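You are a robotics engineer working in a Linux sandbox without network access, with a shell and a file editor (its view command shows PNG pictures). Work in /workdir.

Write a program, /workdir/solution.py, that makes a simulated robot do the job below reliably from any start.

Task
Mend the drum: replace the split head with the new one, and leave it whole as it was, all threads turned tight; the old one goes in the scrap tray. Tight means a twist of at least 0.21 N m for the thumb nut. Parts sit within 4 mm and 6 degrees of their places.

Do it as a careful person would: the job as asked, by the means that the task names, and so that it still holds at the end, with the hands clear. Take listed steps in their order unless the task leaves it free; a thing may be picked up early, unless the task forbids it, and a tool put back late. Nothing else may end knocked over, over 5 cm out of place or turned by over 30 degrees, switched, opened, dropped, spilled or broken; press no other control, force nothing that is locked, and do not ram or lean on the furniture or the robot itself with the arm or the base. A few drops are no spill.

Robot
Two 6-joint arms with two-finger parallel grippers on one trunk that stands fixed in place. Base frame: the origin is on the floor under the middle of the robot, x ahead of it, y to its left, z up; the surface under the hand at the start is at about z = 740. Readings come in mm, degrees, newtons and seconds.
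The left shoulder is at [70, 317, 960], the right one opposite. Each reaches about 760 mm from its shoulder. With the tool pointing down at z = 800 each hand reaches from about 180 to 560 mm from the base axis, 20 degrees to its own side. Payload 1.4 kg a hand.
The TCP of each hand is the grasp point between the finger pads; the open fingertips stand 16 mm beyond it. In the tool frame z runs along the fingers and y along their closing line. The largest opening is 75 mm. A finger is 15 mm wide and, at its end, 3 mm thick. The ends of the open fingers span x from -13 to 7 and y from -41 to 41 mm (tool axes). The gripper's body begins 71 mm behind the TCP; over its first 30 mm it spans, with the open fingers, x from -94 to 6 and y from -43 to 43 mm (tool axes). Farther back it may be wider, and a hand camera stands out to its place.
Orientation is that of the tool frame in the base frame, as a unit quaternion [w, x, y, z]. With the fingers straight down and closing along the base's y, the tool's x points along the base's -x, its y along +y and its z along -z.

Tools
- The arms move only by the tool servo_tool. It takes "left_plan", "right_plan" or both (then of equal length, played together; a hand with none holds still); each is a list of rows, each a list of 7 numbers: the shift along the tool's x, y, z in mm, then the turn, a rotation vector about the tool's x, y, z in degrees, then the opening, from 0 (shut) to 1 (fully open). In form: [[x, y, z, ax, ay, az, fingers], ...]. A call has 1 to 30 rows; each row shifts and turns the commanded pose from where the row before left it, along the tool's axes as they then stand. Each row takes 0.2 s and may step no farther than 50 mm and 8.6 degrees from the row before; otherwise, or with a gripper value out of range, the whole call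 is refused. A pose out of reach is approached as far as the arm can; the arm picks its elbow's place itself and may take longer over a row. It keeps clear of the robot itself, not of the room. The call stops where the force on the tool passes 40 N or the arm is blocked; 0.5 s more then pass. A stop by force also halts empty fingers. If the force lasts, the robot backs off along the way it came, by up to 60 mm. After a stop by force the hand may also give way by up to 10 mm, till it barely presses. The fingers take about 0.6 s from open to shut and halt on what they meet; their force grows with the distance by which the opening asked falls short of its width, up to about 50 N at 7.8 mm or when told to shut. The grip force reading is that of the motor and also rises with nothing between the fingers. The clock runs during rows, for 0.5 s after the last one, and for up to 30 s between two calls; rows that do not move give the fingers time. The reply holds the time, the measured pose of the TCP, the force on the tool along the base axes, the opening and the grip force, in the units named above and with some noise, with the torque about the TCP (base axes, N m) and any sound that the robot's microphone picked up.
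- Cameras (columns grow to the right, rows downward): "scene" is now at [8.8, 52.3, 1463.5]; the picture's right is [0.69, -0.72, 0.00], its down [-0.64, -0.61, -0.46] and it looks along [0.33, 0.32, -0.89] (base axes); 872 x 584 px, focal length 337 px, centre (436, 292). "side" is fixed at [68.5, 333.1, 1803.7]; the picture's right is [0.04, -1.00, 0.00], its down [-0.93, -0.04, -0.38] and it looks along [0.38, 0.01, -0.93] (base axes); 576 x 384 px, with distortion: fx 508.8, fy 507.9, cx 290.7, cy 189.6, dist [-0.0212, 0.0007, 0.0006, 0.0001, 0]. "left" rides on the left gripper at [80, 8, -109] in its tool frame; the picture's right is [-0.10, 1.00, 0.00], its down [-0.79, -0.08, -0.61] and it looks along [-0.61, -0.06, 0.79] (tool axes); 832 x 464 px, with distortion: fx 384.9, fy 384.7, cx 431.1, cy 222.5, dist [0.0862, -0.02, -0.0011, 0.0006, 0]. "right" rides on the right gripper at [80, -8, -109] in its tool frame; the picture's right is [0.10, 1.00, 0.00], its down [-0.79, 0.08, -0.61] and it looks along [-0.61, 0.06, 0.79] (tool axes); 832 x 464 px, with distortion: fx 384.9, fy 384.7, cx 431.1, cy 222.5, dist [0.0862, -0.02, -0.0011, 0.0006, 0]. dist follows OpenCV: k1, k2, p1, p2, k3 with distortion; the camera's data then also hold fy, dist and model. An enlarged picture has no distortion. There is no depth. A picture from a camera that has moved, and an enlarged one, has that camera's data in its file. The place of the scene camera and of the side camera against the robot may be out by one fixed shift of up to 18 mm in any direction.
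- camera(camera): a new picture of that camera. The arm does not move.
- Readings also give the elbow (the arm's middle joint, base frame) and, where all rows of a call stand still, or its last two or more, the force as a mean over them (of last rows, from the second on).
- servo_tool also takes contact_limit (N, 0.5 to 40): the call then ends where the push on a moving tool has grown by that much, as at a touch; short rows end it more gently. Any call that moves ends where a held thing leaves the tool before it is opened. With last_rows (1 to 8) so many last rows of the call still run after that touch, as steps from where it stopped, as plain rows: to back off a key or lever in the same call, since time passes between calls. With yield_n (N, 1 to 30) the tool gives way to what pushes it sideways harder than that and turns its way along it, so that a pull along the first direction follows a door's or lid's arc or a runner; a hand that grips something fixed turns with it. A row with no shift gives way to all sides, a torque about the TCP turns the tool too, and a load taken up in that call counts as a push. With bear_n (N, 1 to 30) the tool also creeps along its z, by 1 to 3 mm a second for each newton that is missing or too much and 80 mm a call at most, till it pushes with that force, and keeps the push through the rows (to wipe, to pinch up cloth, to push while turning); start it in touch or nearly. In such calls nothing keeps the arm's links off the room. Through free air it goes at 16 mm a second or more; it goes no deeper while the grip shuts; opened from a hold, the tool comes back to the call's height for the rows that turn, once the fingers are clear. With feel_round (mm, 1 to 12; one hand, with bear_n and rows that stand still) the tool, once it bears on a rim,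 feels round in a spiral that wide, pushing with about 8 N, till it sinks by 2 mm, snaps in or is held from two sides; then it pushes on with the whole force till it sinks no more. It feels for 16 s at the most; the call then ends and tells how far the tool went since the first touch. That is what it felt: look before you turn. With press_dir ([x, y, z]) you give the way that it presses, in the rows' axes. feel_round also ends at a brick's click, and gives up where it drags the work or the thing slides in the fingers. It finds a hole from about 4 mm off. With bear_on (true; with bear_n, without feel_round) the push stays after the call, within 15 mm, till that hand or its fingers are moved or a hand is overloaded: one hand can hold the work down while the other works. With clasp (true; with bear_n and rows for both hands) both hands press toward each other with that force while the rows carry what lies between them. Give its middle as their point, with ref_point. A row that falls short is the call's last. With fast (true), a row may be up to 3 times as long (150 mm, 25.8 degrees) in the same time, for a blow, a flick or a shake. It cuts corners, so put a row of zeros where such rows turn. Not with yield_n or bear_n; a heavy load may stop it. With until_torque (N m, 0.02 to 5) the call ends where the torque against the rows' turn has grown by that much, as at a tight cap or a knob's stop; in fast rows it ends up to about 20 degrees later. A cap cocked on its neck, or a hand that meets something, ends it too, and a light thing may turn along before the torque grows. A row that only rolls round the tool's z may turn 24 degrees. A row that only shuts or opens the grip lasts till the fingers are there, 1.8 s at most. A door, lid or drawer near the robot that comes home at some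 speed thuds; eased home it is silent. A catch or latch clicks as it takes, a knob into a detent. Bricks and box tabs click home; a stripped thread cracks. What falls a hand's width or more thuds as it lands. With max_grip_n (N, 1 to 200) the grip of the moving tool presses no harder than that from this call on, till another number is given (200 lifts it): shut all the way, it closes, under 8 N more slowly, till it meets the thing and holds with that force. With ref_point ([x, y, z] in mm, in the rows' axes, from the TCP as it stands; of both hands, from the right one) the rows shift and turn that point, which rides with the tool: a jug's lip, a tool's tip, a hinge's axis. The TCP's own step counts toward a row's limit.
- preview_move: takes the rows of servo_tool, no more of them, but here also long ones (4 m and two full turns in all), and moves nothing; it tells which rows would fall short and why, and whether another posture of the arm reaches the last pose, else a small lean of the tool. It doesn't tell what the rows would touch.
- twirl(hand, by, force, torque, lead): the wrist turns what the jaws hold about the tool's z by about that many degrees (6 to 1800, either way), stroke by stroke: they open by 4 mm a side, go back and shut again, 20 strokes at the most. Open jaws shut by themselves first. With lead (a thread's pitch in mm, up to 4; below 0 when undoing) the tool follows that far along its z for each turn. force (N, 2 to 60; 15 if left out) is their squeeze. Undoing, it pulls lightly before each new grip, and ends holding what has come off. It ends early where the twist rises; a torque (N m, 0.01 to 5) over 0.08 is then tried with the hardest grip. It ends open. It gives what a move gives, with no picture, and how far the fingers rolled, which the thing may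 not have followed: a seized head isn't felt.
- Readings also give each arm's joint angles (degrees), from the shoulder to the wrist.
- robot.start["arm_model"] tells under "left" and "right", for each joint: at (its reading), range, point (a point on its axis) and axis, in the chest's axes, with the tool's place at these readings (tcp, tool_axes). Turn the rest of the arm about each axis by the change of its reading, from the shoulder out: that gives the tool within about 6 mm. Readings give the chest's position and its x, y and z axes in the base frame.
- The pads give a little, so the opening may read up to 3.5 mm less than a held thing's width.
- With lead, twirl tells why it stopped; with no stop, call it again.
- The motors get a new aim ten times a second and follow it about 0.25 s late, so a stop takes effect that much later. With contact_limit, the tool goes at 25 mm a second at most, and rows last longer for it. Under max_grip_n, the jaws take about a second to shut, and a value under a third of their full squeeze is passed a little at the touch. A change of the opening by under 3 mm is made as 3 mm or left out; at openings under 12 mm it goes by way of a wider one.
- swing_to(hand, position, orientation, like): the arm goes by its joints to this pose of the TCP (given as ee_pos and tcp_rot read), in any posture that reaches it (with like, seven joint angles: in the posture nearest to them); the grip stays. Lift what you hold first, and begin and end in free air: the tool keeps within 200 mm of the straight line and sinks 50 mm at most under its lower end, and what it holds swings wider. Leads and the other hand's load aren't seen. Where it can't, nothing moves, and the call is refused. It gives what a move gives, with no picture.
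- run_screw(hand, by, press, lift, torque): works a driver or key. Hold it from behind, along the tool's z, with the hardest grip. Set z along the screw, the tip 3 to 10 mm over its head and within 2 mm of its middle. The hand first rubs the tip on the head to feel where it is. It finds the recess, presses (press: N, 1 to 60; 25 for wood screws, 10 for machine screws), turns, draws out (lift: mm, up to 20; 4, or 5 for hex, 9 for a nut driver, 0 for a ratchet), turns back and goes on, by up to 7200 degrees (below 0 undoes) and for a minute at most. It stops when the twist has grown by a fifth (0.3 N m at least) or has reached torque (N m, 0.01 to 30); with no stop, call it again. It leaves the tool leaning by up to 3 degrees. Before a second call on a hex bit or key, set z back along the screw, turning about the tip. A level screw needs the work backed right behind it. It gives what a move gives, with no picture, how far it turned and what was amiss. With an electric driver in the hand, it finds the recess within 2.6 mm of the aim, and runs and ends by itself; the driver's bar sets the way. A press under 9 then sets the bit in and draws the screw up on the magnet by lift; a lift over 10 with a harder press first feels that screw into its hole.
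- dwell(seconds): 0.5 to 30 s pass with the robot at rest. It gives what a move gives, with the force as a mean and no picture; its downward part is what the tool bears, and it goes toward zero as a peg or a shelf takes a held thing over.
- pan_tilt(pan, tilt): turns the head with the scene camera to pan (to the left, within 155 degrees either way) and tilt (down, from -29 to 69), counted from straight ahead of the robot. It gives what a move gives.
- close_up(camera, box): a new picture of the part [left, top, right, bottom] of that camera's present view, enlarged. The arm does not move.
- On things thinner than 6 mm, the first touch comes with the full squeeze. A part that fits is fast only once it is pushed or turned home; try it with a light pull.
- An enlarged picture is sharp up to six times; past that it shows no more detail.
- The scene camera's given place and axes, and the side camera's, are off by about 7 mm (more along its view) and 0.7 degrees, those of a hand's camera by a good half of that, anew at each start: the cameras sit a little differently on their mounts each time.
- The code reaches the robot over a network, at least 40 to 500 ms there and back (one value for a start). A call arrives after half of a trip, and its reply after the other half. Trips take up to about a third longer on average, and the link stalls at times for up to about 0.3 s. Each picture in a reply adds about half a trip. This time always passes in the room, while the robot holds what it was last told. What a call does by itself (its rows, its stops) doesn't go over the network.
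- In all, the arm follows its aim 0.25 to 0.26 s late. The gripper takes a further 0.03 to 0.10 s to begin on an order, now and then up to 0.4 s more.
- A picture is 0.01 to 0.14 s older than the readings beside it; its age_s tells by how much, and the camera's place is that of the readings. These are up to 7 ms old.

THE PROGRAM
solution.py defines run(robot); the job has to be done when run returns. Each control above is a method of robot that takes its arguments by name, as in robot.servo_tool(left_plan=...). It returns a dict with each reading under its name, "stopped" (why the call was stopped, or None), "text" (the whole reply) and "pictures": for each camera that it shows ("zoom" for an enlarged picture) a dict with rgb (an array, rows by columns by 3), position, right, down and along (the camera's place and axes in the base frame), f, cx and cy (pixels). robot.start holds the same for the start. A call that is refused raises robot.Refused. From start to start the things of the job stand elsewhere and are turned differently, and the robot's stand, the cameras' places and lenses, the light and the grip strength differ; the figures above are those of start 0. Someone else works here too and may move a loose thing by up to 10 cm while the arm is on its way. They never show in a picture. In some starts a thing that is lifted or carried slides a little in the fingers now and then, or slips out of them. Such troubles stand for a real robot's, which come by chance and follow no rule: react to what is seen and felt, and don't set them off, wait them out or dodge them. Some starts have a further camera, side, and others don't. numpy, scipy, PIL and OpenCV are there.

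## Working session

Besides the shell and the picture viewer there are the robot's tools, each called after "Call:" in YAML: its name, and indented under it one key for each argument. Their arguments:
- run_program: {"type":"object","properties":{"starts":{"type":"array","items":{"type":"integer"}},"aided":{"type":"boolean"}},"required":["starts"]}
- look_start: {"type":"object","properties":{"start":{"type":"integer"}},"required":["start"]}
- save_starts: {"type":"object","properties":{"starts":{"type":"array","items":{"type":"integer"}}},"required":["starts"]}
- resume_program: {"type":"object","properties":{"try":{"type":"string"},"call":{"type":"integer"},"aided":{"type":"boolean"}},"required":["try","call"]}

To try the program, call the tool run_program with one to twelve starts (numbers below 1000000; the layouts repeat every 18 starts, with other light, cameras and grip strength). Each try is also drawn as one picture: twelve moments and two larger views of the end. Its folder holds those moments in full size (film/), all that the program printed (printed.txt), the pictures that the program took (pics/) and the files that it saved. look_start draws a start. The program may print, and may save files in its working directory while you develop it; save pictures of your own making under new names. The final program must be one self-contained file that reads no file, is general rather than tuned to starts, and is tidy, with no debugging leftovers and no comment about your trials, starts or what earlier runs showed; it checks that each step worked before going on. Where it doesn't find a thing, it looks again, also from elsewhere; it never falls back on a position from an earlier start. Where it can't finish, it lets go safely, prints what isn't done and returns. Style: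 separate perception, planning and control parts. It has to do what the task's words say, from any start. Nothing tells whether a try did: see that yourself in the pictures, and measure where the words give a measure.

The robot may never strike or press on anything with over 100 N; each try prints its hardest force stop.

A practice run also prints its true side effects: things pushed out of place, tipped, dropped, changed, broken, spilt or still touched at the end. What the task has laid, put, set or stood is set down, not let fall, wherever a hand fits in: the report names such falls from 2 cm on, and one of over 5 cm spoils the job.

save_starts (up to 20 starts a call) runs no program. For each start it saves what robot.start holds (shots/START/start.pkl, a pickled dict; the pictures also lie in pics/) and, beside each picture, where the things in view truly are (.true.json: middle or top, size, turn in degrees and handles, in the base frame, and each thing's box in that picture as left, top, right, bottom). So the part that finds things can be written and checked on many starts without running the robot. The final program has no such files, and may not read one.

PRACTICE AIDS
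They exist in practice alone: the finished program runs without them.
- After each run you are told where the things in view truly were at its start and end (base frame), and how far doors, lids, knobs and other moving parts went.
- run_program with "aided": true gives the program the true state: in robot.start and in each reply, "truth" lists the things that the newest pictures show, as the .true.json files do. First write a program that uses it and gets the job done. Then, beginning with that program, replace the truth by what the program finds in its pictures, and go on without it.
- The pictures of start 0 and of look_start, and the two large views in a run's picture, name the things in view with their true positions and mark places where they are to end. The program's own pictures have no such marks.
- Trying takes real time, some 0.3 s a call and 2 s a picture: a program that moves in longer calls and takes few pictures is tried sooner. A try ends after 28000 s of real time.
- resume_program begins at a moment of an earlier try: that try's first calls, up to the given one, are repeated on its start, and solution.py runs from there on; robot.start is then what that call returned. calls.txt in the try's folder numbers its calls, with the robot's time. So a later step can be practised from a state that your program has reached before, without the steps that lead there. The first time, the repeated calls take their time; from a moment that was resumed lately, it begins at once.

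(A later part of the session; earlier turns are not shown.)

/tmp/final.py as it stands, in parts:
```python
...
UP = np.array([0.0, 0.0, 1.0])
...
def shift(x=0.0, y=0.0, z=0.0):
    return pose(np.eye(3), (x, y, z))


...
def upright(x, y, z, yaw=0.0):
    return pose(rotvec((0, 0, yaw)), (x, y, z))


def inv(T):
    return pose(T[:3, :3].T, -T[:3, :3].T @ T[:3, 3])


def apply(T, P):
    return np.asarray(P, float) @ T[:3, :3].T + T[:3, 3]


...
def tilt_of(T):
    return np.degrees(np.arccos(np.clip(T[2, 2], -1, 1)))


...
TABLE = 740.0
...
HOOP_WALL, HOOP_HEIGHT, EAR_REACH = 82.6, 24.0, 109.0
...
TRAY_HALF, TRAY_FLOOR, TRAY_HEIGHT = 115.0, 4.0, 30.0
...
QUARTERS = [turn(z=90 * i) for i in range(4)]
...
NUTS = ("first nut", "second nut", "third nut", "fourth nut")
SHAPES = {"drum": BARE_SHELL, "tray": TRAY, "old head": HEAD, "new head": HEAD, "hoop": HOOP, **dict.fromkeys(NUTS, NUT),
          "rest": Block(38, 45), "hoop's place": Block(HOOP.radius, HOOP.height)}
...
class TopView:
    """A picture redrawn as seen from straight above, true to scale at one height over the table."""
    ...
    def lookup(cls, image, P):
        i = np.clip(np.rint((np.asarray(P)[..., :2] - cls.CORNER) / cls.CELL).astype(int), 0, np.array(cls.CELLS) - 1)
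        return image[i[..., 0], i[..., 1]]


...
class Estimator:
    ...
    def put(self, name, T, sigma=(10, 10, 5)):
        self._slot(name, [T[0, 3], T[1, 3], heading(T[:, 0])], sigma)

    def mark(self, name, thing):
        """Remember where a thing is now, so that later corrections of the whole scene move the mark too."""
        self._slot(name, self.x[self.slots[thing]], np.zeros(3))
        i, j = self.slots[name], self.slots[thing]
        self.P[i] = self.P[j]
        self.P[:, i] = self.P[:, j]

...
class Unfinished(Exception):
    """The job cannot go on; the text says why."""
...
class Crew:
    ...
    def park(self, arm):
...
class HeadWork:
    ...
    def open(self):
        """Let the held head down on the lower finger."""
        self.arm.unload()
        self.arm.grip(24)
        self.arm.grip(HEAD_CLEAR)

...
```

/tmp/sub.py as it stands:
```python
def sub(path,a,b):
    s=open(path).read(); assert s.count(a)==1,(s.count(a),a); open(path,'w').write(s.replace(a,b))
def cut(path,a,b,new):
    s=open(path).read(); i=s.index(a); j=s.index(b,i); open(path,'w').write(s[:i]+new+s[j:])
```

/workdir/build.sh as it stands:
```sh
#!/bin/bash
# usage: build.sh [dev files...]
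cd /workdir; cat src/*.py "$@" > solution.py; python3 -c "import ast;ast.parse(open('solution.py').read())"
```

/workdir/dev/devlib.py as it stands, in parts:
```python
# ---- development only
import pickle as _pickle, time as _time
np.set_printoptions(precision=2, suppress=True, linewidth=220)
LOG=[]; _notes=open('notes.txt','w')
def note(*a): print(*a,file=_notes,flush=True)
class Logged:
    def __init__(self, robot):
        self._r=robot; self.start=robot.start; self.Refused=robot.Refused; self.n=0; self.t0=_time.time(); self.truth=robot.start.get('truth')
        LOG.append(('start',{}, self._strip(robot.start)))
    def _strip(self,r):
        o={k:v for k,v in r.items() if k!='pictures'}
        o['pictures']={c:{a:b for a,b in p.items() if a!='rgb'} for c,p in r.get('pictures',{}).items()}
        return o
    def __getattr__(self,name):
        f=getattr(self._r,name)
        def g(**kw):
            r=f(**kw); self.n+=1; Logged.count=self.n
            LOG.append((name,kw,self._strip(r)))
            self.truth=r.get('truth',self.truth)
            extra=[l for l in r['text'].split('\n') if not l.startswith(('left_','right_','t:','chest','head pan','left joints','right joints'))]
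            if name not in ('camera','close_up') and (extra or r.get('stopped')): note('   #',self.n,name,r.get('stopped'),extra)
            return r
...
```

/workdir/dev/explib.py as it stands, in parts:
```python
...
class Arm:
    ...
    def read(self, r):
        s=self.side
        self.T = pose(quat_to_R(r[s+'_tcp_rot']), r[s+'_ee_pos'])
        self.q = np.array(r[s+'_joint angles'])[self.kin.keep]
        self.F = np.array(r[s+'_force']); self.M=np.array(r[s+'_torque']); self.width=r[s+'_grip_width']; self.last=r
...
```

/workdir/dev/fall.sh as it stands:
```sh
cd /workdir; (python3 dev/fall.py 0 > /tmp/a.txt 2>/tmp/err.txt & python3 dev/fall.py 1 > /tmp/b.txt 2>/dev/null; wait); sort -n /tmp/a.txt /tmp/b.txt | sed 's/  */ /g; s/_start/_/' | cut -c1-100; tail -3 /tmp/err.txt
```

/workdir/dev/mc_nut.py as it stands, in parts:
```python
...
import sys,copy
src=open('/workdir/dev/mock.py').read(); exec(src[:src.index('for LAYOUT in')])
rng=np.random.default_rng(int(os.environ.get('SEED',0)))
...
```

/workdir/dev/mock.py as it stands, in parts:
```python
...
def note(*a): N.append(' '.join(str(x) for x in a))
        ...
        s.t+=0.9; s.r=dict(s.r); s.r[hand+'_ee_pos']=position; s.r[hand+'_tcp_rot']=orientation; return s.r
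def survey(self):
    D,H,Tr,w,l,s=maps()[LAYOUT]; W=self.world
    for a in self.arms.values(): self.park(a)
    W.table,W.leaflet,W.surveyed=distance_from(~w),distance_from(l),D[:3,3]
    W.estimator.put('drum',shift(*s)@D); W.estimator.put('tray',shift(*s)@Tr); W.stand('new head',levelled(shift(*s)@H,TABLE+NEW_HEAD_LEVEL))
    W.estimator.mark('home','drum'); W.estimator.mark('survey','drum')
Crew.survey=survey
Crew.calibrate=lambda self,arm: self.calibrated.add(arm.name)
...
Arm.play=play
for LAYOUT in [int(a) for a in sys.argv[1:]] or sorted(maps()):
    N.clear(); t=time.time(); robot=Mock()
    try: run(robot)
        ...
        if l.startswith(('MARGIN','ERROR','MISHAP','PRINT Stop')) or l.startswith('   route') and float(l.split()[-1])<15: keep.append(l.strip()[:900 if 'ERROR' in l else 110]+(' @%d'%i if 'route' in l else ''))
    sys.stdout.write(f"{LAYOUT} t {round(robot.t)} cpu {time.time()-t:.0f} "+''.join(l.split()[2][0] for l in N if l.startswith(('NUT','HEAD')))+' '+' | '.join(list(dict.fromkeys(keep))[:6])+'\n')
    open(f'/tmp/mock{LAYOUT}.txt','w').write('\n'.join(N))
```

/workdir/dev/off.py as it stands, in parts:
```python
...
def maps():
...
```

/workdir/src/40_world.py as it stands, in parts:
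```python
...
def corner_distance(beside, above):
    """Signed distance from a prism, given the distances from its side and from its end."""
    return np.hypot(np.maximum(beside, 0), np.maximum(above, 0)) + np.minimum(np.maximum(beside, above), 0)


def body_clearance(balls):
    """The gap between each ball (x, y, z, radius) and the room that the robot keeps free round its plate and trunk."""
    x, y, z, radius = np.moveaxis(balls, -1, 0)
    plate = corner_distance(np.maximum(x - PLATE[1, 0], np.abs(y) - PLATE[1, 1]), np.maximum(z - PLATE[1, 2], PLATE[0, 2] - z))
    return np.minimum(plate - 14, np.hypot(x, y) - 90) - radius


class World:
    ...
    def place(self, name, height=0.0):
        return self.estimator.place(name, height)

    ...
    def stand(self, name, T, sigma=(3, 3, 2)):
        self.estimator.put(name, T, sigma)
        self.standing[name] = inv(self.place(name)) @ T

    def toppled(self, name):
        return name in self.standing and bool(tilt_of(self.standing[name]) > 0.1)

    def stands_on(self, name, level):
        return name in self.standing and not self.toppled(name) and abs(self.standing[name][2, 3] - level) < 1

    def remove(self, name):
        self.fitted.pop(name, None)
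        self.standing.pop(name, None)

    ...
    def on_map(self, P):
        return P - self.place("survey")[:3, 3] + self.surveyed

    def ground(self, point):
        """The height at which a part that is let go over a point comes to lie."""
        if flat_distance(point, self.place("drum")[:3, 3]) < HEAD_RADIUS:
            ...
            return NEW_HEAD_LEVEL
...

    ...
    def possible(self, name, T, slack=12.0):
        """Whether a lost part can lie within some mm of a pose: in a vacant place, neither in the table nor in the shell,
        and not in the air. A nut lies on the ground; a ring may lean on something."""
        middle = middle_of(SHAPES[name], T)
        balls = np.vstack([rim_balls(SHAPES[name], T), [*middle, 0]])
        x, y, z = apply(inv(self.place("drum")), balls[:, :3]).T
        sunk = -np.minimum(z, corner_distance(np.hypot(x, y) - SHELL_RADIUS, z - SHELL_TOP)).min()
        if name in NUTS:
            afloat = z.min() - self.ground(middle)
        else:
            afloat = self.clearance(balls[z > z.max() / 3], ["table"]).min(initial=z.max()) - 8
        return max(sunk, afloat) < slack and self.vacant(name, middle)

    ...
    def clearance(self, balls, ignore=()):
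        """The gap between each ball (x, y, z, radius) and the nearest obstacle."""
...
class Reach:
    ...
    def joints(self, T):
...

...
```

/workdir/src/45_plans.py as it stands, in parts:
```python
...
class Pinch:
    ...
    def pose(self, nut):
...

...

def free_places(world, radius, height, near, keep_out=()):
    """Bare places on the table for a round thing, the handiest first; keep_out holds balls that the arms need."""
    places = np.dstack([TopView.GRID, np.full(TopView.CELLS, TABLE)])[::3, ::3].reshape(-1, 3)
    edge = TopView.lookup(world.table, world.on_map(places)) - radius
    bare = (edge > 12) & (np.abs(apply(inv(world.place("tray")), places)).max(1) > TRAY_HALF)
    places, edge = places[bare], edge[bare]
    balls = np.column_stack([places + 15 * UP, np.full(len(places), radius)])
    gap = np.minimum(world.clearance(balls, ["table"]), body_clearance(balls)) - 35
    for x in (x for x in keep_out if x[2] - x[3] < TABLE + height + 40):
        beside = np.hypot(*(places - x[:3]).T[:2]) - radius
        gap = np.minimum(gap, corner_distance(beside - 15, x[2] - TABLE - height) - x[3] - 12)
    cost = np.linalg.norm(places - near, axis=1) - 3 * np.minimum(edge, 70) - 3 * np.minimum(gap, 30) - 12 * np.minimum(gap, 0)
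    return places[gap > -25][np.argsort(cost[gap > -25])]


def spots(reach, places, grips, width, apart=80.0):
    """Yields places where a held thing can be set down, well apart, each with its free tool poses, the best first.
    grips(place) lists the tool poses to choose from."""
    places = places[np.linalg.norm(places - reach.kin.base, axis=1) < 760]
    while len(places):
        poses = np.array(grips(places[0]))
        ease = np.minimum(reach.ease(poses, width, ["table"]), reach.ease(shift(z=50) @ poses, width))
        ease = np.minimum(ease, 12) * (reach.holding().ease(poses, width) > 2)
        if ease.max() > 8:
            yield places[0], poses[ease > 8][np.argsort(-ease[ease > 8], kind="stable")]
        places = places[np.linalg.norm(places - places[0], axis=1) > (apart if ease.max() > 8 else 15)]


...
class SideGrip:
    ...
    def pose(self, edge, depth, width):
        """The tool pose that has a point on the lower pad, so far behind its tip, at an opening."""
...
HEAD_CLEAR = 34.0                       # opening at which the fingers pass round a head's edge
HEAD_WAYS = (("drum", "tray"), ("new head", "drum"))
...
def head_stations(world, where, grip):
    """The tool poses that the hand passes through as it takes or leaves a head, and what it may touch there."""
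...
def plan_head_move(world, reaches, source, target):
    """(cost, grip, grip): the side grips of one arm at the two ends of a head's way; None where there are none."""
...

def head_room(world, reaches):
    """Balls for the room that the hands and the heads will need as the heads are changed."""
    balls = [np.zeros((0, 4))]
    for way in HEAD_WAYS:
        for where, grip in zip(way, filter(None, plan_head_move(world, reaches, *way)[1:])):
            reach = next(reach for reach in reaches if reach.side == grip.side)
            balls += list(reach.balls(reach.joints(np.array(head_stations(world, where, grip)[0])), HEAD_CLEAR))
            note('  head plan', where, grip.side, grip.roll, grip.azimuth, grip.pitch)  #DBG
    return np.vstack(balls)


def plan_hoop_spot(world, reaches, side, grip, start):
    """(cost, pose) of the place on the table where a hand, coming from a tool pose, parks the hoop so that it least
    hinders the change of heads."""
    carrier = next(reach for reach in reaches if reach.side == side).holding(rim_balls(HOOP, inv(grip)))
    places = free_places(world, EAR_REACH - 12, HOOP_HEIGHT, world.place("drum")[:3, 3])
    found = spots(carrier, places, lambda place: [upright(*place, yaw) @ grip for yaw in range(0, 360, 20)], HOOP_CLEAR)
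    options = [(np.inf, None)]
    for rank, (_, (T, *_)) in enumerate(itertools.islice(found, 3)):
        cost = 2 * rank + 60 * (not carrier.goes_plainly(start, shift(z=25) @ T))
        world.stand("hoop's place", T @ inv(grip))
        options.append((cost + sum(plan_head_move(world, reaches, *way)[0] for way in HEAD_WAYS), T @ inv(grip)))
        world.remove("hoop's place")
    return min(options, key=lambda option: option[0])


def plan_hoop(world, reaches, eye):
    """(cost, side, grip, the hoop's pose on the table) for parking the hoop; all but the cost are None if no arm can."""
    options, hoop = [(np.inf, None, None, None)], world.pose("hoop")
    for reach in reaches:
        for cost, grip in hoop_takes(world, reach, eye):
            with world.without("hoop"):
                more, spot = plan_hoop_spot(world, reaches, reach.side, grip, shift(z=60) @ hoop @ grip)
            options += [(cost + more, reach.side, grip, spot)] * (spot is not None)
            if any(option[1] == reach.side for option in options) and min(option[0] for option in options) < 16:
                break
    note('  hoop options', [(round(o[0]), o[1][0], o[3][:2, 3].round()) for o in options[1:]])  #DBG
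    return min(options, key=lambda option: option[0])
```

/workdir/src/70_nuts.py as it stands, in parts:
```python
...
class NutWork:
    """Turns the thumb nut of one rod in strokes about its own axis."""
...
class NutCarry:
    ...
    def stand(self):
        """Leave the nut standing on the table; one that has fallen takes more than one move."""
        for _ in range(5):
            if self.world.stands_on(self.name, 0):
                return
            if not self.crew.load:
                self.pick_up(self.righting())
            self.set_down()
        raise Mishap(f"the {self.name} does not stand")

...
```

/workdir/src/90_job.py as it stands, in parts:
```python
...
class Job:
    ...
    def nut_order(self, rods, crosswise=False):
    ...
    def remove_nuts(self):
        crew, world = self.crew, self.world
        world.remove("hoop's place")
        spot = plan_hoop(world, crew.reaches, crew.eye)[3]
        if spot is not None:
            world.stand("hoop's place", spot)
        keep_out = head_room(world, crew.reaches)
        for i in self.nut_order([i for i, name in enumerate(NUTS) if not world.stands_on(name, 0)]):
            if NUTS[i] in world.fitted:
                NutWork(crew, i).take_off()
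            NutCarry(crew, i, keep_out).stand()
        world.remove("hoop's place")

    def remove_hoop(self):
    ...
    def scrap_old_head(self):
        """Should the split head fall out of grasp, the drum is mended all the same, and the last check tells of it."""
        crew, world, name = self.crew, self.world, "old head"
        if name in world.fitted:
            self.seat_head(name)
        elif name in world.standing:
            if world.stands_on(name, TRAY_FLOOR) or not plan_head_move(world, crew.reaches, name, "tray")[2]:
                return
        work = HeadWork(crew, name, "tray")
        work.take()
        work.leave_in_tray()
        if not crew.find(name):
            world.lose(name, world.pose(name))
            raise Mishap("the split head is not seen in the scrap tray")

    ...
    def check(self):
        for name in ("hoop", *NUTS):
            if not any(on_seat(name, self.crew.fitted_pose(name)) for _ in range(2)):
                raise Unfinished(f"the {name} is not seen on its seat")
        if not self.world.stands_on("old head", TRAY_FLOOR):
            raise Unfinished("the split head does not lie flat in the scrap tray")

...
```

```bash
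cd /workdir; cat > /tmp/e1.py <<'EOF'
exec(open('/tmp/sub.py').read())
P='src/45_plans.py'
cut(P,'def free_places(','def spots(','''def free_places(world, radius, height, near, keep_out=()):
    """Bare places on the table for a round thing, the handiest first.
    keep_out holds balls for the room that later steps need; places within it come last."""
    places = np.dstack([TopView.GRID, np.full(TopView.CELLS, TABLE)])[::3, ::3].reshape(-1, 3)
    edge = TopView.lookup(world.table, world.on_map(places)) - radius
    balls = np.column_stack([places + 15 * UP, np.full(len(places), radius)])
    gap = np.minimum(world.clearance(balls, ["table"]), body_clearance(balls)) - 35
    bare = (edge > 12) & (gap > -25) & (np.abs(apply(inv(world.place("tray")), places)).max(1) > TRAY_HALF)
    places, edge, gap = places[bare], edge[bare], gap[bare]
    for x in (x for x in keep_out if x[2] - x[3] < TABLE + height + 40):
        beside = np.hypot(*(places - x[:3]).T[:2]) - radius
        gap = np.minimum(gap, corner_distance(beside - 15, x[2] - TABLE - height) - x[3] - 12)
    cost = np.linalg.norm(places - near, axis=1) - 3 * np.minimum(edge, 70) - 3 * np.minimum(gap, 30) - 12 * np.minimum(gap, 0)
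    return places[np.lexsort([cost, gap <= -25])]


''')
cut(P,'def head_room(','def plan_hoop_spot(','')
s=open(P).read()
s+='''

def later_room(world, reaches, eye):
    """Balls for the room that the parked hoop, the hands and the heads will need as the heads are changed."""
    balls, spot = [np.zeros((0, 4))], plan_hoop(world, reaches, eye)[3]
    if spot is not None:
        world.stand("hoop's place", spot)
        balls.append([*spot[:3, 3], EAR_REACH])
    for way in HEAD_WAYS:
        for where, grip in zip(way, filter(None, plan_head_move(world, reaches, *way)[1:])):
            reach = next(reach for reach in reaches if reach.side == grip.side)
            balls += list(reach.balls(reach.joints(np.array(head_stations(world, where, grip)[0])), HEAD_CLEAR))
            note('  head plan', where, grip.side, grip.roll, grip.azimuth, grip.pitch)  #DBG
    world.remove("hoop's place")
    return np.vstack(balls)
'''
open(P,'w').write(s)
P='src/90_job.py'
cut(P,'''        world.remove("hoop's place")
        spot = plan_hoop''','        for i in self.nut_order([i for i, name in enumerate(NUTS) if not world.stands_on','''        keep_out = later_room(world, crew.reaches, crew.eye)
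''')
sub(P,'''.stand()
        world.remove("hoop's place")
''','''.stand()
''')
sub(P,'if world.stands_on(name, TRAY_FLOOR) or not','if world.in_tray(name) or not')
sub(P,'''not self.world.stands_on("old head", TRAY_FLOOR):
            raise Unfinished("the split head does not lie flat in the scrap tray")''','''not self.world.in_tray("old head"):
            raise Unfinished("the split head does not lie in the scrap tray")''')
sub(P,'world.stands_on(name, 0)','world.on_table(name)')
sub('src/70_nuts.py','self.world.stands_on(self.name, 0)','self.world.on_table(self.name)')
P='src/40_world.py'
cut(P,'    def stands_on(','    def remove(','''    def on_table(self, name):
        return name in self.standing and not self.toppled(name) and abs(self.standing[name][2, 3]) < 1

    def in_tray(self, name):
        rim = apply(self.pose(name), SHAPES[name].rim)
        return self.ground(rim.mean(0)) == TRAY_FLOOR and rim[:, 2].max() < TABLE + TRAY_HEIGHT - 4

''')
sub(P,'''        and not in the air. A nut lies on the ground; a ring may lean on something."""''','''        and not in the air. A nut lies on the ground; a ring may lean on something, or lie level across it."""''')
sub(P,'''            afloat = self.clearance(balls[z > z.max() / 3], ["table"]).min(initial=z.max()) - 8
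''','''            props = balls[z > z.max() / 3] if tilt_of(T) > 6 else np.array([[*middle, 45]])
            afloat = self.clearance(props, ["table"]).min(initial=z.max()) - 8
''')
EOF
python3 /tmp/e1.py; grep -n "stands_on" src/*.py dev/*.py | cut -c1-140
# perturbed mock from real surveys
cat > /tmp/e2.py <<'EOF'
s=open('dev/mock.py').read()
i=s.index('def survey(self):'); j=s.index('Crew.survey=survey')
s=s[:i]+'''import pickle as _pickle
def load(path):
    class U(_pickle.Unpickler):
        def persistent_load(self,i): return None if i=='robot' else globals()[i[2:]]
    return U(open(path,'rb')).load()[1]
def survey(self):
    V=load(RUN+'/ck_1.pkl').world; W=self.world; rng=np.random.default_rng(SEED)
    for a in self.arms.values(): self.park(a)
    s=maps()[LAYOUT][5]+maps()[LAYOUT][0][:3,3]-V.place('drum')[:3,3] if LAYOUT in maps() else np.zeros(3)
    s=np.r_[np.clip(s[:2],-25,25)+rng.normal(0,5,2),0]
    def jit(T,mm,deg): return shift(*s)@T@upright(*rng.normal(0,mm,2),0,rng.normal(0,deg))
    W.table,W.leaflet,W.surveyed=V.table+rng.normal(0,3),V.leaflet+rng.normal(0,3),V.surveyed
    W.estimator.put('drum',jit(V.place('drum'),1,1.5)@QUARTERS[rng.integers(4)]); W.estimator.put('tray',jit(V.place('tray'),3,1)); W.stand('new head',jit(V.pose('new head'),3,0))
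    W.estimator.mark('home','drum'); W.estimator.mark('survey','drum')
_take_off=NutWork.take_off
def take_off(self):
    rng=np.random.default_rng(SEED+self.i); W=self.world
    _take_off(self); W.estimator.put('drum',W.place('drum')@upright(*rng.normal(0,3,2),0,rng.normal(0,1.5)))
NutWork.take_off=take_off
'''+s[j:]
s=s.replace('''for LAYOUT in [int(a) for a in sys.argv[1:]] or sorted(maps()):
''','''RUNS={int(r.split('start')[1]):r for r in sorted(glob.glob('/workdir/runs/03[3-9]_start*')+glob.glob('/workdir/runs/04*_start*')) if os.path.exists(r+'/ck_1.pkl')}
for SEED in eval(sys.argv[1]):
    RUN=RUNS[SEED%1000]; LAYOUT=SEED%1000%18
''').replace('f"{LAYOUT} t','f"{SEED} L{LAYOUT} t').replace("mock{LAYOUT}","mock{SEED}").replace("[:6])+'\\n')","[:4])+'\\n'); sys.stdout.flush()")
open('dev/mock2.py','w').write(s)
EOF
python3 /tmp/e2.py; export OMP_NUM_THREADS=1; (timeout 500 python3 dev/mock2.py "[241,1241,2241]" & timeout 500 python3 dev/mock2.py "[3241,4241,5241]"; wait) 2>&1 | cut -c1-400
```

```text
241 L7 t 1855 cpu 30 lllrrhlllrrllllllrrlll 
3241 L7 t 1874 cpu 32 lllrrhlllrrllllllrrlll 
1241 L7 t 1842 cpu 31 rllllhlllrrllllllrrlll 
4241 L7 t 1901 cpu 33 lllrlhllrrrllrrllrrllr 
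2241 L7 t 1901 cpu 28 lllrlhlllrrllllllrrlll 
5241 L7 t 1873 cpu 27 rllllhlllrrllllllrrlll 
```

```bash
cd /workdir; for s in 241 1241 2241 3241 4241 5241; do grep -h "spot\|hoop options" /tmp/mock$s.txt | sed 's/array//g; s/  */ /g; s/ 740.//; s/hoop options/H/' | tr '\n' ';' | cut -c1-330; echo; done; cat > dev/mock2.sh <<'EOF'
# usage: mock2.sh "<python list of seeds>"
cd /workdir; export OMP_NUM_THREADS=1 OPENBLAS_NUM_THREADS=1
(python3 dev/mock2.py "list($1)[0::2]" > /tmp/m2a.txt 2>&1 & python3 dev/mock2.py "list($1)[1::2]" > /tmp/m2b.txt 2>&1; wait)
EOF
nohup bash dev/mock2.sh "[1000*k+s for k in range(6,10) for s in range(228,252)]" > /dev/null 2>&1 &
sleep 560; cat /tmp/m2a.txt /tmp/m2b.txt | wc -l;  cat /tmp/m2a.txt /tmp/m2b.txt | awk 'NF>7' | cut -c1-300
```

```text
 H [(6, 'l', ([544., 186.])), (57, 'r', ([ 352., -534.]))]; spot [592. -6.] -55 lean 36; spot [388. 186.] 6 lean 0; spot [556. 330.] 83 lean 0; spot [ 508. -126.] 71 lean 0; H [(0, 'l', ([544., 174.])), (59, 'r', ([ 352., -534.]))];

 H [(-2, 'l', ([532., 198.])), (56, 'r', ([ 352., -534.]))]; spot [ 496. -138.] 70 lean -0; spot [604. 6.] -53 lean 36; spot [376. 174.] 58 lean 0; spot [508. 78.] 54 lean 0; H [(13, 'l', ([616., 306.])), (58, 'r', ([ 352., -534.]))];

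 H [(9, 'l', ([556., 186.])), (53, 'r', ([ 364., -546.]))]; spot [400. 174.] 60 lean 0; spot [316. -30.] -132 lean 0; spot [688. 318.] 2 lean 36; spot [ 508. -126.] -59 lean 0; H [(9, 'l', ([568., 210.])), (51, 'r', ([ 364., -546.]))];

 H [(3, 'l', ([544., 174.])), (58, 'r', ([ 340., -546.]))]; spot [388. 174.] 59 lean 0; spot [604. 18.] -52 lean 36; spot [352. 126.] 49 lean 0; spot [ 496. -162.] 43 lean -0; H [(2, 'l', ([544., 186.])), (54, 'r', ([ 340., -546.]))];

 H [(2, 'l', ([544., 174.])), (56, 'r', ([ 352., -546.]))]; spot [388. 162.] 57 lean 0; spot [580. -18.] -56 lean 36; spot [556. 306.] 81 lean 0; spot [ 496. -138.] 45 lean 0; H [(-6, 'l', ([544., 162.])), (51, 'r', ([ 352., -546.]))];

 H [(7, 'l', ([544., 198.])), (53, 'r', ([ 364., -534.]))]; spot [ 508. -138.] 70 lean 0; spot [604. 42.] -50 lean 36; spot [388. 162.] 57 lean 0; spot [304. -18.] -132 lean 0; H [(12, 'l', ([556., 210.])), (51, 'r', ([ 364., -534.]))];

35
6230 L14 t 1859 cpu 39 lllrlhrllllllrrllllllr route 4 10.0 @166
7230 L14 t 1926 cpu 39 lllrlhrrlllrrllrrllrrl route 3 10.0 @168
```

```bash
cd /workdir; cat src/50_arm.py src/75_hoop.py; cat dev/x_proof.py
```

```text
# ======================================================================================
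# Control: the arms and the head
# ======================================================================================

class Unfinished(Exception):
    """The job cannot go on; the text says why."""


class Mishap(Exception):
    """A step did not go as planned; the robot looks again before it repeats the step."""


def needed(plan, trouble):
    """A plan that must have been found."""
    if plan is None:
        raise Mishap(trouble)
    return plan


class SceneCamera:
    """The camera on the robot's head."""

    name = "scene"
    NOISE = np.array([0.3, 0.3, 0.6, 0.1, 0.1, 0.08])

    def __init__(self, robot):
        self.robot, self.lens = robot, Picture(robot.start["pictures"]["scene"])
        self.first = self.angles = np.array(robot.start["head pan, tilt"], float)
        self.given = self.lens.pose

    def turn_to(self, pan, tilt):
        self.robot.pan_tilt(pan=float(pan), tilt=float(tilt))
        self.angles = np.array([pan, tilt])
        self.given = turn(z=pan - self.first[0]) @ self.lens.pose @ turn(x=self.first[1] - tilt)

    def face(self, point):
        tilt = min(np.degrees(np.arctan2(self.given[2, 3] - point[2], np.hypot(*point[:2]) - 50)), 68)
        if np.hypot(*((self.angles - (heading(point), tilt)) * (np.cos(np.radians(tilt)), 1))) > 10:
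            self.turn_to(heading(point), tilt)

    def picture(self, box=None):
        if box is None:
            pic = head_picture(self.robot.camera(camera=self.name)["pictures"][self.name])
        else:
            pic = head_picture(self.robot.close_up(camera=self.name, box=box)["pictures"]["zoom"])
        self.given = pic.pose
        return pic


class Arm:
    """Moves a hand to true poses: it undoes the estimated errors and leads each joint by its friction."""

    FRICTION = np.array([0.25, 0.8, 0.7, 0.45, 0.35, 0.4])
    FULL_WIDTH = 75.0
    NOISE = np.array([0.12, 0.12, 0.12, 0.05, 0.05, 0.05])

    def __init__(self, robot, name, world):
        self.robot, self.name, self.estimator = robot, name, world.estimator
        self.kin = Kinematics(robot.start, name)
        self.estimator.add_arm(name, self.kin)
        self.reach = Reach(world, name, self.kin)
        self.q = None
        self._read(robot.start)
        self.command, self.aim, self.way = self.q.copy(), self.q.copy(), np.zeros(6)
        self.friction, self.sag = self.FRICTION.copy(), np.zeros(6)
        self.opening = self.width
        self.lens = Picture(robot.start["pictures"][name])
        self.given_mounts = [inv(self.kin.forward(self.q)) @ self.lens.pose]
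        self.mount = self.given_mounts[0]
        self.load = self.load_pose = None               # name of the held part, and its pose in the tool's frame

    def _read(self, reply):
        prefix = self.name + "_"
        R = Rotation.from_quat(np.roll(reply[prefix + "tcp_rot"], -1)).as_matrix()
        q = self.kin.inverse(pose(R, reply[prefix + "ee_pos"]))
        if self.q is not None:
            self.estimator.arm_moved(self.name, q - self.q)
        self.q, self.width, self.angles = q, reply[prefix + "grip_width"], reply[prefix + "joint angles"]
        self.torque = np.array(reply[prefix + "torque"])
        self.reply, self.force = reply, np.array(reply[prefix + "force"])  #DBG

    @property
    def tool(self):
        return self.estimator.tool(self.name, self.q)

    @property
    def camera(self):
        return self.tool @ self.mount

    def joints(self, T):
        return self.estimator.joints(self.name, T)

    def miss(self, T):
        """Where the hand is, seen from a pose that it was sent to."""
        return (inv(T) @ self.tool)[:3, 3]

    def hold(self, name, T):
        self.load, self.load_pose, self.reach.load = name, T, rim_balls(SHAPES[name], T)

    @property
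    def gripping(self):
        """Whether something keeps the fingers wider open than they were told."""
        return self.width > self.opening + 1

    def unload(self):
        self.load, self.load_pose, self.reach.load = None, None, np.zeros((0, 4))

    def picture(self, box=None, masked=True):
        """A picture from the hand's camera; the joint values are brought up to that moment."""
        if box is None:
            pic = Picture(self.robot.camera(camera=self.name)["pictures"][self.name])
        else:
            pic = Picture(self.robot.close_up(camera=self.name, box=box)["pictures"]["zoom"])
        first = self.given_mounts[0]
        self.given_mounts.append(inv(self.kin.forward(self.q)) @ pic.pose)
        given = first @ twist(np.median([untwist(inv(first) @ T) for T in self.given_mounts[-40:]], axis=0))
        self.q = self.kin.inverse(pic.pose @ inv(given))
        if masked:
            for hull in Fingers(self.width).hulls():
                pic.block(apply(inv(self.mount), hull))
        return pic

    def _send(self, commands, opening, **options):
        """Play commanded joint values as rows; returns whether a torque that was asked for ended them."""
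        most = 3.0 if options.get("fast") else 1.0
        rows, ends, at = [], [], self.kin.forward(self.command)
        for goal in self.kin.forward(np.clip(commands, self.kin.lo + 0.5, self.kin.hi - 0.5)):
            step = untwist(inv(at) @ goal)
            count = int(max(np.linalg.norm(step[:3]) / 49, np.linalg.norm(step[3:]) / 8.55) / most) + 1
            for k in range(count, 0, -1):
                step = np.round(untwist(inv(at) @ goal) / k, 8)
                at = at @ twist(step)
                rows.append([*step.tolist(), float(np.clip(opening / self.FULL_WIDTH, 0, 1))])
                ends.append(at)
        for i in range(0, len(rows), 30):
            try:
                reply = self.robot.servo_tool(**{self.name + "_plan": rows[i:i + 30]}, **options)
            except self.robot.Refused as refusal:
                raise Mishap(f"a move was refused: {refusal}") from refusal
            self._read(reply)
            self.command, self.opening = self.kin.inverse(ends[i:i + 30][-1]), opening
            if reply["stopped"] or "out of reach" in reply["text"]:
                self.command, self.aim, self.way = self.q.copy(), self.q.copy(), np.zeros(6)
                if "torque grew" in (reply["stopped"] or ""):
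                    return True
                raise Mishap(reply["stopped"] or f"a pose is beyond the {self.name} arm's reach")
        return False

    def _anchor(self):
        """Command the present pose outright, since the small errors of rows add up in the commanded pose."""
        command = self.q + self.sag
        T = self.kin.forward(command)
        try:
            reply = self.robot.swing_to(hand=self.name, position=T[:3, 3].tolist(), like=self.angles,
                                        orientation=np.roll(Rotation.from_matrix(T[:3, :3]).as_quat(), 1).tolist())
        except self.robot.Refused:
            note('   anchor refused')  #DBG
            return
        before = self.q  #DBG
        self._read(reply)
        if np.abs(self.q - before).max() > 0.5: note('   anchor moved', self.q - before)  #DBG
        self.command, self.aim, self.way = self.q.copy() if reply["stopped"] else command, self.q.copy(), np.zeros(6)

    def play(self, path, opening=None, free=False, **options):
        """Follow read joint values, each joint led by its friction in the way that it is going; a new opening is
        set first. A move through free air also tells how large that friction is."""
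        if self.kin.margin(np.array(path)).min() < min(self.kin.margin(self.aim) - 1, -8):
            raise Mishap(f"a pose is beyond the {self.name} arm's reach")
        opening = self.opening if opening is None else opening
        commands = [self.command] * (2 if opening < self.opening else int(opening > self.opening))
        trailing, run = self.q.copy() if free else self.aim.copy(), np.zeros(6)
        for q in path:
            way = np.where(np.abs(q - trailing) > 0.03, np.sign(q - trailing), self.way)
            run = np.where(way == self.way, run, 0) + 0.7 * np.abs(q - trailing)
            trailing += 0.7 * (q - trailing)
            self.way, self.aim = way, q
            commands.append(q + self.sag + way * self.friction)
        twisted = self._send(commands, opening, **options)
        if free:
            short = np.clip(self.aim - self.q, -0.6, 0.6) * (run > 0.8)
            self.sag = np.clip(self.sag + 0.1 * short, -0.5, 0.5)
            self.friction = np.clip(self.friction + 0.15 * short * self.way, 0.4 * self.FRICTION, 2 * self.FRICTION)
        return twisted

    def line(self, T, step=25.0, angle=6.0):
        """Read joint values along the straight way to a true pose."""
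        start = self.estimator.tool(self.name, self.aim)
        move = untwist(inv(start) @ T)
        count = int(max(np.linalg.norm(move[:3]) / step, np.linalg.norm(move[3:]) / angle)) + 1
        return list(self.joints(np.array([between(start, T, (k + 1) / count) for k in range(count)])))

    def glide(self, T, step=25.0, **options):
        """Go straight to a true pose, by steps of so many mm."""
        path = self.line(T, step)
        self.play(path + path[-1:], **options)

    def settle(self, T, step, lead=(0, 0, 0), **options):
        """Glide to a true pose, and again with a longer lead where the hand falls short; returns the lead to use next."""
        for _ in range(5):
            self.glide(T @ shift(*lead), step, **options)
            miss, options = self.miss(T), {}
            note('   settle miss', miss, 'lead', np.array(lead))  #DBG
            lead = np.clip(lead - 0.3 * miss, -7, 7)
            if np.linalg.norm(miss) < 4.5 and miss[2] < 3:
                break
        if np.linalg.norm(miss) > 7 or miss[2] > 4.5:
            raise Mishap("the fingers did not get round what they should grip")
        return lead

    def wind(self, T, drop, radius, turns):
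        """Go down from a true pose on a narrow helix, so that a hole finds its pin."""
        shares = np.linspace(0, 1, 8 * turns + 1)[1:]
        poses = [shift(*(radius * min(3 * s, 1) * direction(360 * turns * s) - drop * s * UP)) @ T for s in shares]
        self.play(list(self.joints(np.array(poses + [shift(z=-drop) @ T] * 2))))

    def travel(self, goal, opening=None, step=35.0, angle=7.5, rest=2):
        """Go by the joints, on a clear way, to read joint values; each leg starts and ends gently."""
        self._anchor()
        opening = self.opening if opening is None else opening
        stops = self.reach.route(self.aim, goal, max(self.width, opening)) if self.kin.margin(goal) > 0 else None
        path = [self.aim]
        for stop in needed(stops, f"the {self.name} arm finds no clear way"):
            poses = self.kin.forward(np.linspace(path[-1], stop, 9))
            moves = np.array([untwist(inv(a) @ b) for a, b in zip(poses[:-1], poses[1:])])
            count = int(8 * max(np.linalg.norm(moves[:, :3], axis=1).max() / step,
                                np.linalg.norm(moves[:, 3:], axis=1).max() / angle)) + 2
            path += list(path[-1] + np.outer(gentle_shares(count), stop - path[-1]))
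        self.play(path[1:] + [goal] * rest, opening, free=True)
        note('   travel', self.name[0], 'miss', self.aim - self.q, 'fr', self.friction, 'sag', self.sag)  #DBG

    def relax(self):
        """Stop pressing on anything: aim at where the hand is."""
        self.aim, self.way = self.q.copy(), np.zeros(6)
        self._send([self.q + self.sag], self.opening)

    def back_off(self):
        """Raise what is held a little; or open the empty fingers and draw them back, by another way where one is barred."""
        if self.load:
            goals = [shift(z=np.clip(TABLE + 170 - self.tool[2, 3], 10, 40)) @ self.tool]
        else:
            self.grip(min(self.width + 16, self.FULL_WIDTH))
            goals = [self.tool @ shift(z=-30), shift(z=30) @ self.tool] * bool(self.tool[2, 3] < TABLE + 200)
        for T in goals:
            if self.kin.margin(self.joints(T)) > 0:
                with contextlib.suppress(Mishap):
                    self.glide(T, step=6)
                    return

    def hoist(self, rise, step, drift=(0, 0, 0), **options):
        """Raise the hand, and again where the arm sags under its load."""
        goal = shift(*drift) @ shift(z=rise) @ self.tool
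        top = goal[2, 3]
        for _ in range(3):
            self.glide(goal, step, **options)
            note('   hoist short', top - self.tool[2, 3])  #DBG
            if top - self.tool[2, 3] < 7:
                return
            goal, options = shift(z=top - self.tool[2, 3]) @ goal, {}
        raise Mishap(f"the {self.load} does not come up")

    def lower(self, T, early=14.0):
        """Go down to a true pose and on past it until the hand is held back; returns whether it was, about there."""
        for beyond in (6, 10, 14, 18):
            self.glide(shift(z=-beyond) @ T, step=3)
            note('   lower', beyond, 'miss', self.tool[:3, 3] - T[:3, 3], 'F', self.force)  #DBG
            if self.tool[2, 3] - T[2, 3] + beyond > 5:
                return self.tool[2, 3] - T[2, 3] < early
        return False

    def grip(self, opening):
        """Set the fingers' opening in mm with the arm at rest."""
        self._send([self.command], opening)


# ======================================================================================
# The job: the hoop
# ======================================================================================

class HoopWork:
    """Carries the hoop by a pinch on its wall."""

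    def __init__(self, crew, side):
        self.crew, self.world, self.eyes = crew, crew.world, crew.eyes
        self.arm = crew.take_arm(side)

    def enter(self, grip):
        """Bring the open fingers round the hoop's wall, however it lies; returns the hoop's pose."""
        arm, world = self.arm, self.world
        arm.travel(arm.joints(world.pose("hoop") @ shift(z=35) @ grip), HOOP_CLEAR)
        self.eyes.confirm(arm, "drum" if "hoop" in world.fitted else "hoop")
        arm.settle(world.pose("hoop") @ grip, 6, free=True)
        return world.pose("hoop")

    def take(self, grip):
        """Pinch the hoop and lift it clear of the rods."""
        arm, world = self.arm, self.world
        world.missed.append(world.pose("hoop") @ grip)
        hoop = self.enter(grip)
        arm.hold("hoop", shift(y=arm.miss(hoop @ grip)[1]) @ inv(arm.tool) @ hoop)
        world.remove("hoop")
        rise = 38
        if flat_distance(hoop[:3, 3], world.place("drum")[:3, 3]) < 2 * ROD_CIRCLE:
            rise = max(rise, TABLE + ROD_TOP + 35 - apply(hoop, HOOP.rim)[:, 2].min())
            world.touch()
        arm.hoist(rise, 4, opening=0, free=True)
        self.eyes.check_load(arm)
        world.missed.clear()

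    def let_go(self):
        self.arm.relax()
        self.arm.unload()
        self.arm.glide(shift(z=40) @ self.arm.tool, step=10, opening=HOOP_CLEAR)

    def slide_home(self, grip):
        """Slide the finished drum by its hoop toward the place from which it has crept."""
        arm, world = self.arm, self.world
        self.enter(grip)
        arm.grip(0)
        goal = world.place("home") @ inv(world.place("drum")) @ arm.tool
        moved = inv(arm.tool) @ world.place("drum")
        arm.glide(goal, step=3)
        note('SLIDE miss', arm.miss(goal), arm.force)  #DBG
        world.estimator.put("drum", arm.tool @ moved)
        world.touch()
        self.let_go()

    def set_down(self, spot):
        arm = self.arm
        arm.travel(arm.joints(shift(z=25) @ spot @ inv(arm.load_pose)))
        self.eyes.check_load(arm)
        if not arm.lower(spot @ inv(arm.load_pose)):
            raise Mishap("the hoop did not meet the table")
        self.world.stand("hoop", levelled(arm.tool @ arm.load_pose, TABLE))
        self.let_go()
        self.eyes.confirm(arm, "hoop")

    def offset(self, quarter):
        """The held hoop's pose in the drum's frame."""
        return inv(self.world.place("drum") @ quarter) @ self.arm.tool @ self.arm.load_pose

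    def measure(self, quarter):
        """Where each hole of the held hoop is against the foot of its rod."""
        arm = self.arm
        if arm.width < 1 or not self.eyes.sight(arm):
            self.eyes.check_load(arm)
            self.eyes.look(arm, "drum")
        return np.array([(self.offset(quarter) @ rod_pose(i) - rod_pose(i))[:3, 3] for i in range(4)])

    def put_on(self, quarter):
        """Thread the four ears over the rods; where they rest on the tips, other turns of the hoop are tried too."""
        arm, world, lead = self.arm, self.world, np.eye(4)
        turns = itertools.cycle([quarter @ turn(z=yaw) for yaw in (0, 1.5, -1.5, 0)])

        def goal(height):
            return world.place("drum", height) @ quarter @ lead @ inv(arm.load_pose)

        self.eyes.look(self.eyes.scene, "drum")
        arm.travel(arm.joints(goal(ROD_TOP + 25)))
        self.eyes.check_load(arm)
        self.measure(quarter)
        for attempt in range(12):
            arm.glide(goal(ROD_TOP + 8), step=3)
            miss = self.offset(quarter)
            holes = self.measure(quarter)
            note('HOVER', attempt, holes.ravel(), 'miss', miss[:2, 3], round(heading(miss[:, 0]), 1))  #DBG
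            if np.linalg.norm(holes[:, :2], axis=1).max() < 1.6 + 0.15 * attempt:
                arm.glide(goal(ROD_TOP - 3), step=2)
                arm.wind(goal(ROD_TOP - 3), ROD_TOP - HOOP_SEAT + 1, 1.5 + 0.1 * attempt, 2)
                world.touch()
                holes = self.measure(quarter)
                note('DOWN', attempt, holes.ravel(), arm.force)  #DBG
                if holes[:, 2].max() < ROD_TOP - 8 and holes[:, 2].mean() < HOOP_SEAT + 5:
                    world.fitted["hoop"] = SEATS["hoop"]
                    self.let_go()
                    return
                quarter = next(turns)
            lead = lead @ upright(-0.7 * miss[0, 3], -0.7 * miss[1, 3], 0, -0.7 * heading(miss[:, 0]))
            arm.glide(goal(ROD_TOP + 25), step=6)
        raise Mishap("the hoop does not go over the rods")

def proof(job):
    """development only: the twist at which each nut comes loose, after the job"""
    crew=job.crew; out=[]
    for i in job.nut_order(range(4)):
        w=NutWork(crew,i); w.approach(w.strokes.middle,w.strokes.lo)
        back=[w.inch(5),w.inch(3)]; w.arm.relax(); fw=[w.inch(-5),w.inch(-3)]; w.arm.relax(); w.swing(w.azimuth)
        note('PROOF',i,np.round(back,2),np.round(fw,2))
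    job.withdraw()
def main(robot):
    job=Job(robot); job.do()
    if not job.steps: proof(job)
```

```bash
sleep 570; cat /tmp/m2a.txt /tmp/m2b.txt | wc -l
```

```text
72
```

```bash
sleep 420; cat /tmp/m2a.txt /tmp/m2b.txt | wc -l;  cat /tmp/m2a.txt /tmp/m2b.txt | awk 'NF>7' | cut -c1-300
```

```text
96
6230 L14 t 1859 cpu 39 lllrlhrllllllrrllllllr route 4 10.0 @166
7230 L14 t 1926 cpu 39 lllrlhrrlllrrllrrllrrl route 3 10.0 @168
```

```bash
cd /workdir; export OMP_NUM_THREADS=1; ONLY="tilt<7 or k%4==0" timeout 570 bash dev/fall.sh; bash build.sh dev/lib4.py; tail -30 dev/lib4.py
```

```text
0 034_102 540 hoop ok sup 0.66 n 607 err [ 3 -1 1] tilt 0/0 5s 
2 035_120 465 hoop ok sup 0.72 n 482 err [1 1 0] tilt 3/3 15s 
3 035_121 460 hoop ok sup 0.68 n 482 err [-1 1 1] tilt 3/3 15s 
4 035_122 464 hoop ok sup 0.72 n 501 err [0 0 0] tilt 0/0 14s 
5 035_123 449 hoop ok sup 0.70 n 481 err [-1 -1 0] tilt 4/4 15s 
6 035_125 416 hoop ok sup 0.71 n 500 err [-1 1 1] tilt 0/0 15s 
7 035_129 454 hoop ok sup 0.70 n 488 err [ 2 0 -1] tilt 0/0 15s 
8 035_130 606 hoop ok sup 0.70 n 439 err [-3 -1 0] tilt 7/7 15s 
9 035_131 406 hoop ok sup 0.68 n 521 err [0 1 1] tilt 0/0 14s 
10 036_132 429 hoop ok sup 0.69 n 486 err [1 0 0] tilt 2/2 15s 
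12 036_132 502 hoop ok sup 0.58 n 506 err [-1 1 0] tilt 31/31 13s 
14 036_133 466 hoop ok sup 0.65 n 510 err [-1 0 0] tilt 4/4 15s 
15 036_133 499 hoop ok sup 0.66 n 468 err [ 0 -1 0] tilt 2/3 14s 
16 036_133 627 new ok sup 0.49 n 319 err [ 1 0 -1] tilt 17/17 5s 
17 036_134 457 hoop ok sup 0.70 n 487 err [-2 1 1] tilt 0/0 15s 
18 036_134 489 hoop ok sup 0.68 n 498 err [-1 1 0] tilt 4/4 15s 
19 036_134 609 new ok sup 0.65 n 335 err [-2 -1 4] tilt 0/0 6s 
20 036_135 468 hoop ok sup 0.63 n 663 err [-2 0 0] tilt 34/34 16s 
22 036_136 468 hoop ok sup 0.72 n 520 err [0 0 0] tilt 3/3 15s 
23 036_137 454 hoop ok sup 0.69 n 507 err [-1 -1 0] tilt 4/3 14s 
24 036_137 487 hoop ok sup 0.68 n 534 err [-2 1 1] tilt 3/3 14s 
25 036_138 476 hoop ok sup 0.71 n 491 err [-1 1 1] tilt 3/3 13s 
27 036_139 473 hoop ok sup 0.65 n 483 err [1 0 0] tilt 3/3 13s 
28 036_139 505 hoop ok sup 0.63 n 603 err [-1 1 0] tilt 23/22 16s 
30 036_140 470 hoop ok sup 0.71 n 502 err [1 0 0] tilt 4/3 14s 
32 036_141 456 hoop ok sup 0.71 n 500 err [-1 0 1] tilt 0/0 15s 
35 036_142 460 hoop ok sup 0.68 n 520 err [1 1 0] tilt 3/3 15s 
36 036_142 490 hoop ok sup 0.69 n 483 err [1 3 1] tilt 0/0 14s 
37 036_142 624 new ok sup 0.59 n 331 err [0 0 1] tilt 0/0 6s 
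38 036_142 691 hoop ok sup 0.56 n 608 err [0 0 1] tilt 0/0 9s 
39 036_143 386 hoop ok sup 0.70 n 521 err [0 2 1] tilt 0/0 15s 
40 036_143 417 hoop ok sup 0.67 n 538 err [0 2 1] tilt 4/3 15s 
43 037_144 427 hoop ok sup 0.67 n 477 err [1 1 0] tilt 4/4 15s 
44 037_144 607 new ok sup 0.57 n 327 err [1 1 0] tilt 0/0 5s 
45 037_144 672 hoop ok sup 0.40 n 598 err [ 3 4 -2] tilt 0/0 4s 
47 037_145 637 new ok sup 0.65 n 335 err [-1 -1 1] tilt 0/0 6s 
48 037_145 673 new ok sup 0.50 n 319 err [1 0 0] tilt 17/17 5s 
49 037_145 742 hoop ok sup 0.69 n 604 err [3 0 1] tilt 0/0 4s 
52 037_146 709 new ok sup 0.64 n 339 err [-2 -1 1] tilt 18/17 5s 
53 037_146 773 hoop ok sup 0.62 n 642 err [ 0 0 -2] tilt 0/0 11s 
54 037_147 438 hoop ok sup 0.70 n 504 err [-2 1 1] tilt 0/0 15s 
55 037_147 469 hoop ok sup 0.70 n 509 err [-1 0 0] tilt 4/3 15s 
56 037_147 505 hoop ok sup 0.65 n 571 err [-1 -1 -1] tilt 37/37 15s 
57 037_147 630 new ok sup 0.61 n 333 err [0 1 0] tilt 1/0 6s 
58 037_147 691 hoop ok sup 0.67 n 593 err [3 2 1] tilt 0/0 6s 
59 037_148 458 hoop ok sup 0.68 n 501 err [0 2 0] tilt 4/4 14s 
60 037_148 580 new ok sup 0.65 n 335 err [ 1 -1 1] tilt 0/0 6s 
61 037_148 646 hoop ok sup 0.71 n 607 err [4 1 1] tilt 0/0 4s 
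62 037_149 439 hoop ok sup 0.67 n 493 err [-1 0 1] tilt 0/0 14s 
64 037_149 624 hoop ok sup 0.64 n 627 err [-1 2 1] tilt 0/0 9s 
65 037_150 438 hoop ok sup 0.64 n 515 err [1 0 0] tilt 0/0 14s 
68 037_151 567 hoop ok sup 0.47 n 677 err [-26 -10 -9] tilt 24/13 14s ***
69 037_152 456 hoop ok sup 0.66 n 497 err [1 1 0] tilt 4/4 14s 
71 037_152 622 new ok sup 0.63 n 335 err [1 1 2] tilt 0/0 6s 
72 037_152 689 hoop ok sup 0.65 n 602 err [2 3 1] tilt 0/0 4s 
73 037_153 472 hoop ok sup 0.61 n 483 err [0 1 0] tilt 4/4 13s 
75 037_153 635 new ok sup 0.64 n 335 err [ 0 -1 2] tilt 0/0 5s 
76 037_153 702 hoop ok sup 0.66 n 603 err [1 1 0] tilt 0/0 4s 
77 037_154 465 hoop ok sup 0.70 n 509 err [ 2 0 -1] tilt 3/3 15s 
80 037_154 711 hoop ok sup 0.66 n 618 err [-3 -1 0] tilt 0/0 9s 
84 037_155 770 hoop ok sup 0.64 n 607 err [1 0 1] tilt 0/0 9s 
    overlay('s',pic,SHAPES[arm.load],fit.T,others)
def checkpoint(job,name=None):
    name=name or str(10-len(job.steps))
    class P(_pickle.Pickler):
        def persistent_id(self,o):
            if isinstance(o,Logged): return 'robot'
            if isinstance(o,type) and globals().get(o.__name__) is o and o.__module__==Crew.__module__: return 'C:'+o.__name__
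        def reducer_override(self,o):
            if isinstance(o,Picture): return (_copyreg._reconstructor,(type(o),object,None),{k:v for k,v in o.__dict__.items() if k not in ('rgb','tone','blocked')})
            if type(o).__module__==Crew.__module__ and not isinstance(o,type): return (_copyreg._reconstructor,(type(o),object,None),{k:({a:b for a,b in v.items() if a!='pictures'} if k=='reply' else v) for k,v in o.__dict__.items()})
            return NotImplemented
    with open(f'ck_{name}.pkl','wb') as f: P(f).dump((Logged.count,job.crew,job.tightened,len(job.steps)))
    note('CHECKPOINT',name,Logged.count,job.steps[0][0],'t',Logged.time,'real %.0f'%(_time.time()-job.crew.robot.t0))
def restore(robot,path):
    class U(_pickle.Unpickler):
        def persistent_load(self,i): return robot if i=='robot' else globals()[i[2:]]
    Logged.count,crew,tight,left=U(open(path,'rb')).load()
    global Crew
    C=Crew; Crew=lambda r: crew
    try: job=Job(robot)
    finally: Crew=C
    job.tightened=tight if isinstance(tight,list) else [0]*4; left+=isinstance(tight,set); job.steps=job.steps[len(job.steps)-left:]
    return job
def run(robot):
    robot=Logged(robot)
    try: main(robot)
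    except BaseException:
        note(_tb.format_exc()); raise
    finally: _pickle.dump(LOG,open('log.pkl','wb')); note('END t',Logged.time,'real %.0f cpu %.0f'%(_time.time()-robot.t0,_time.process_time()),{k:(a,round(b)) for k,(a,b) in SPENT.items()})
def main(robot): Job(robot).do()
```

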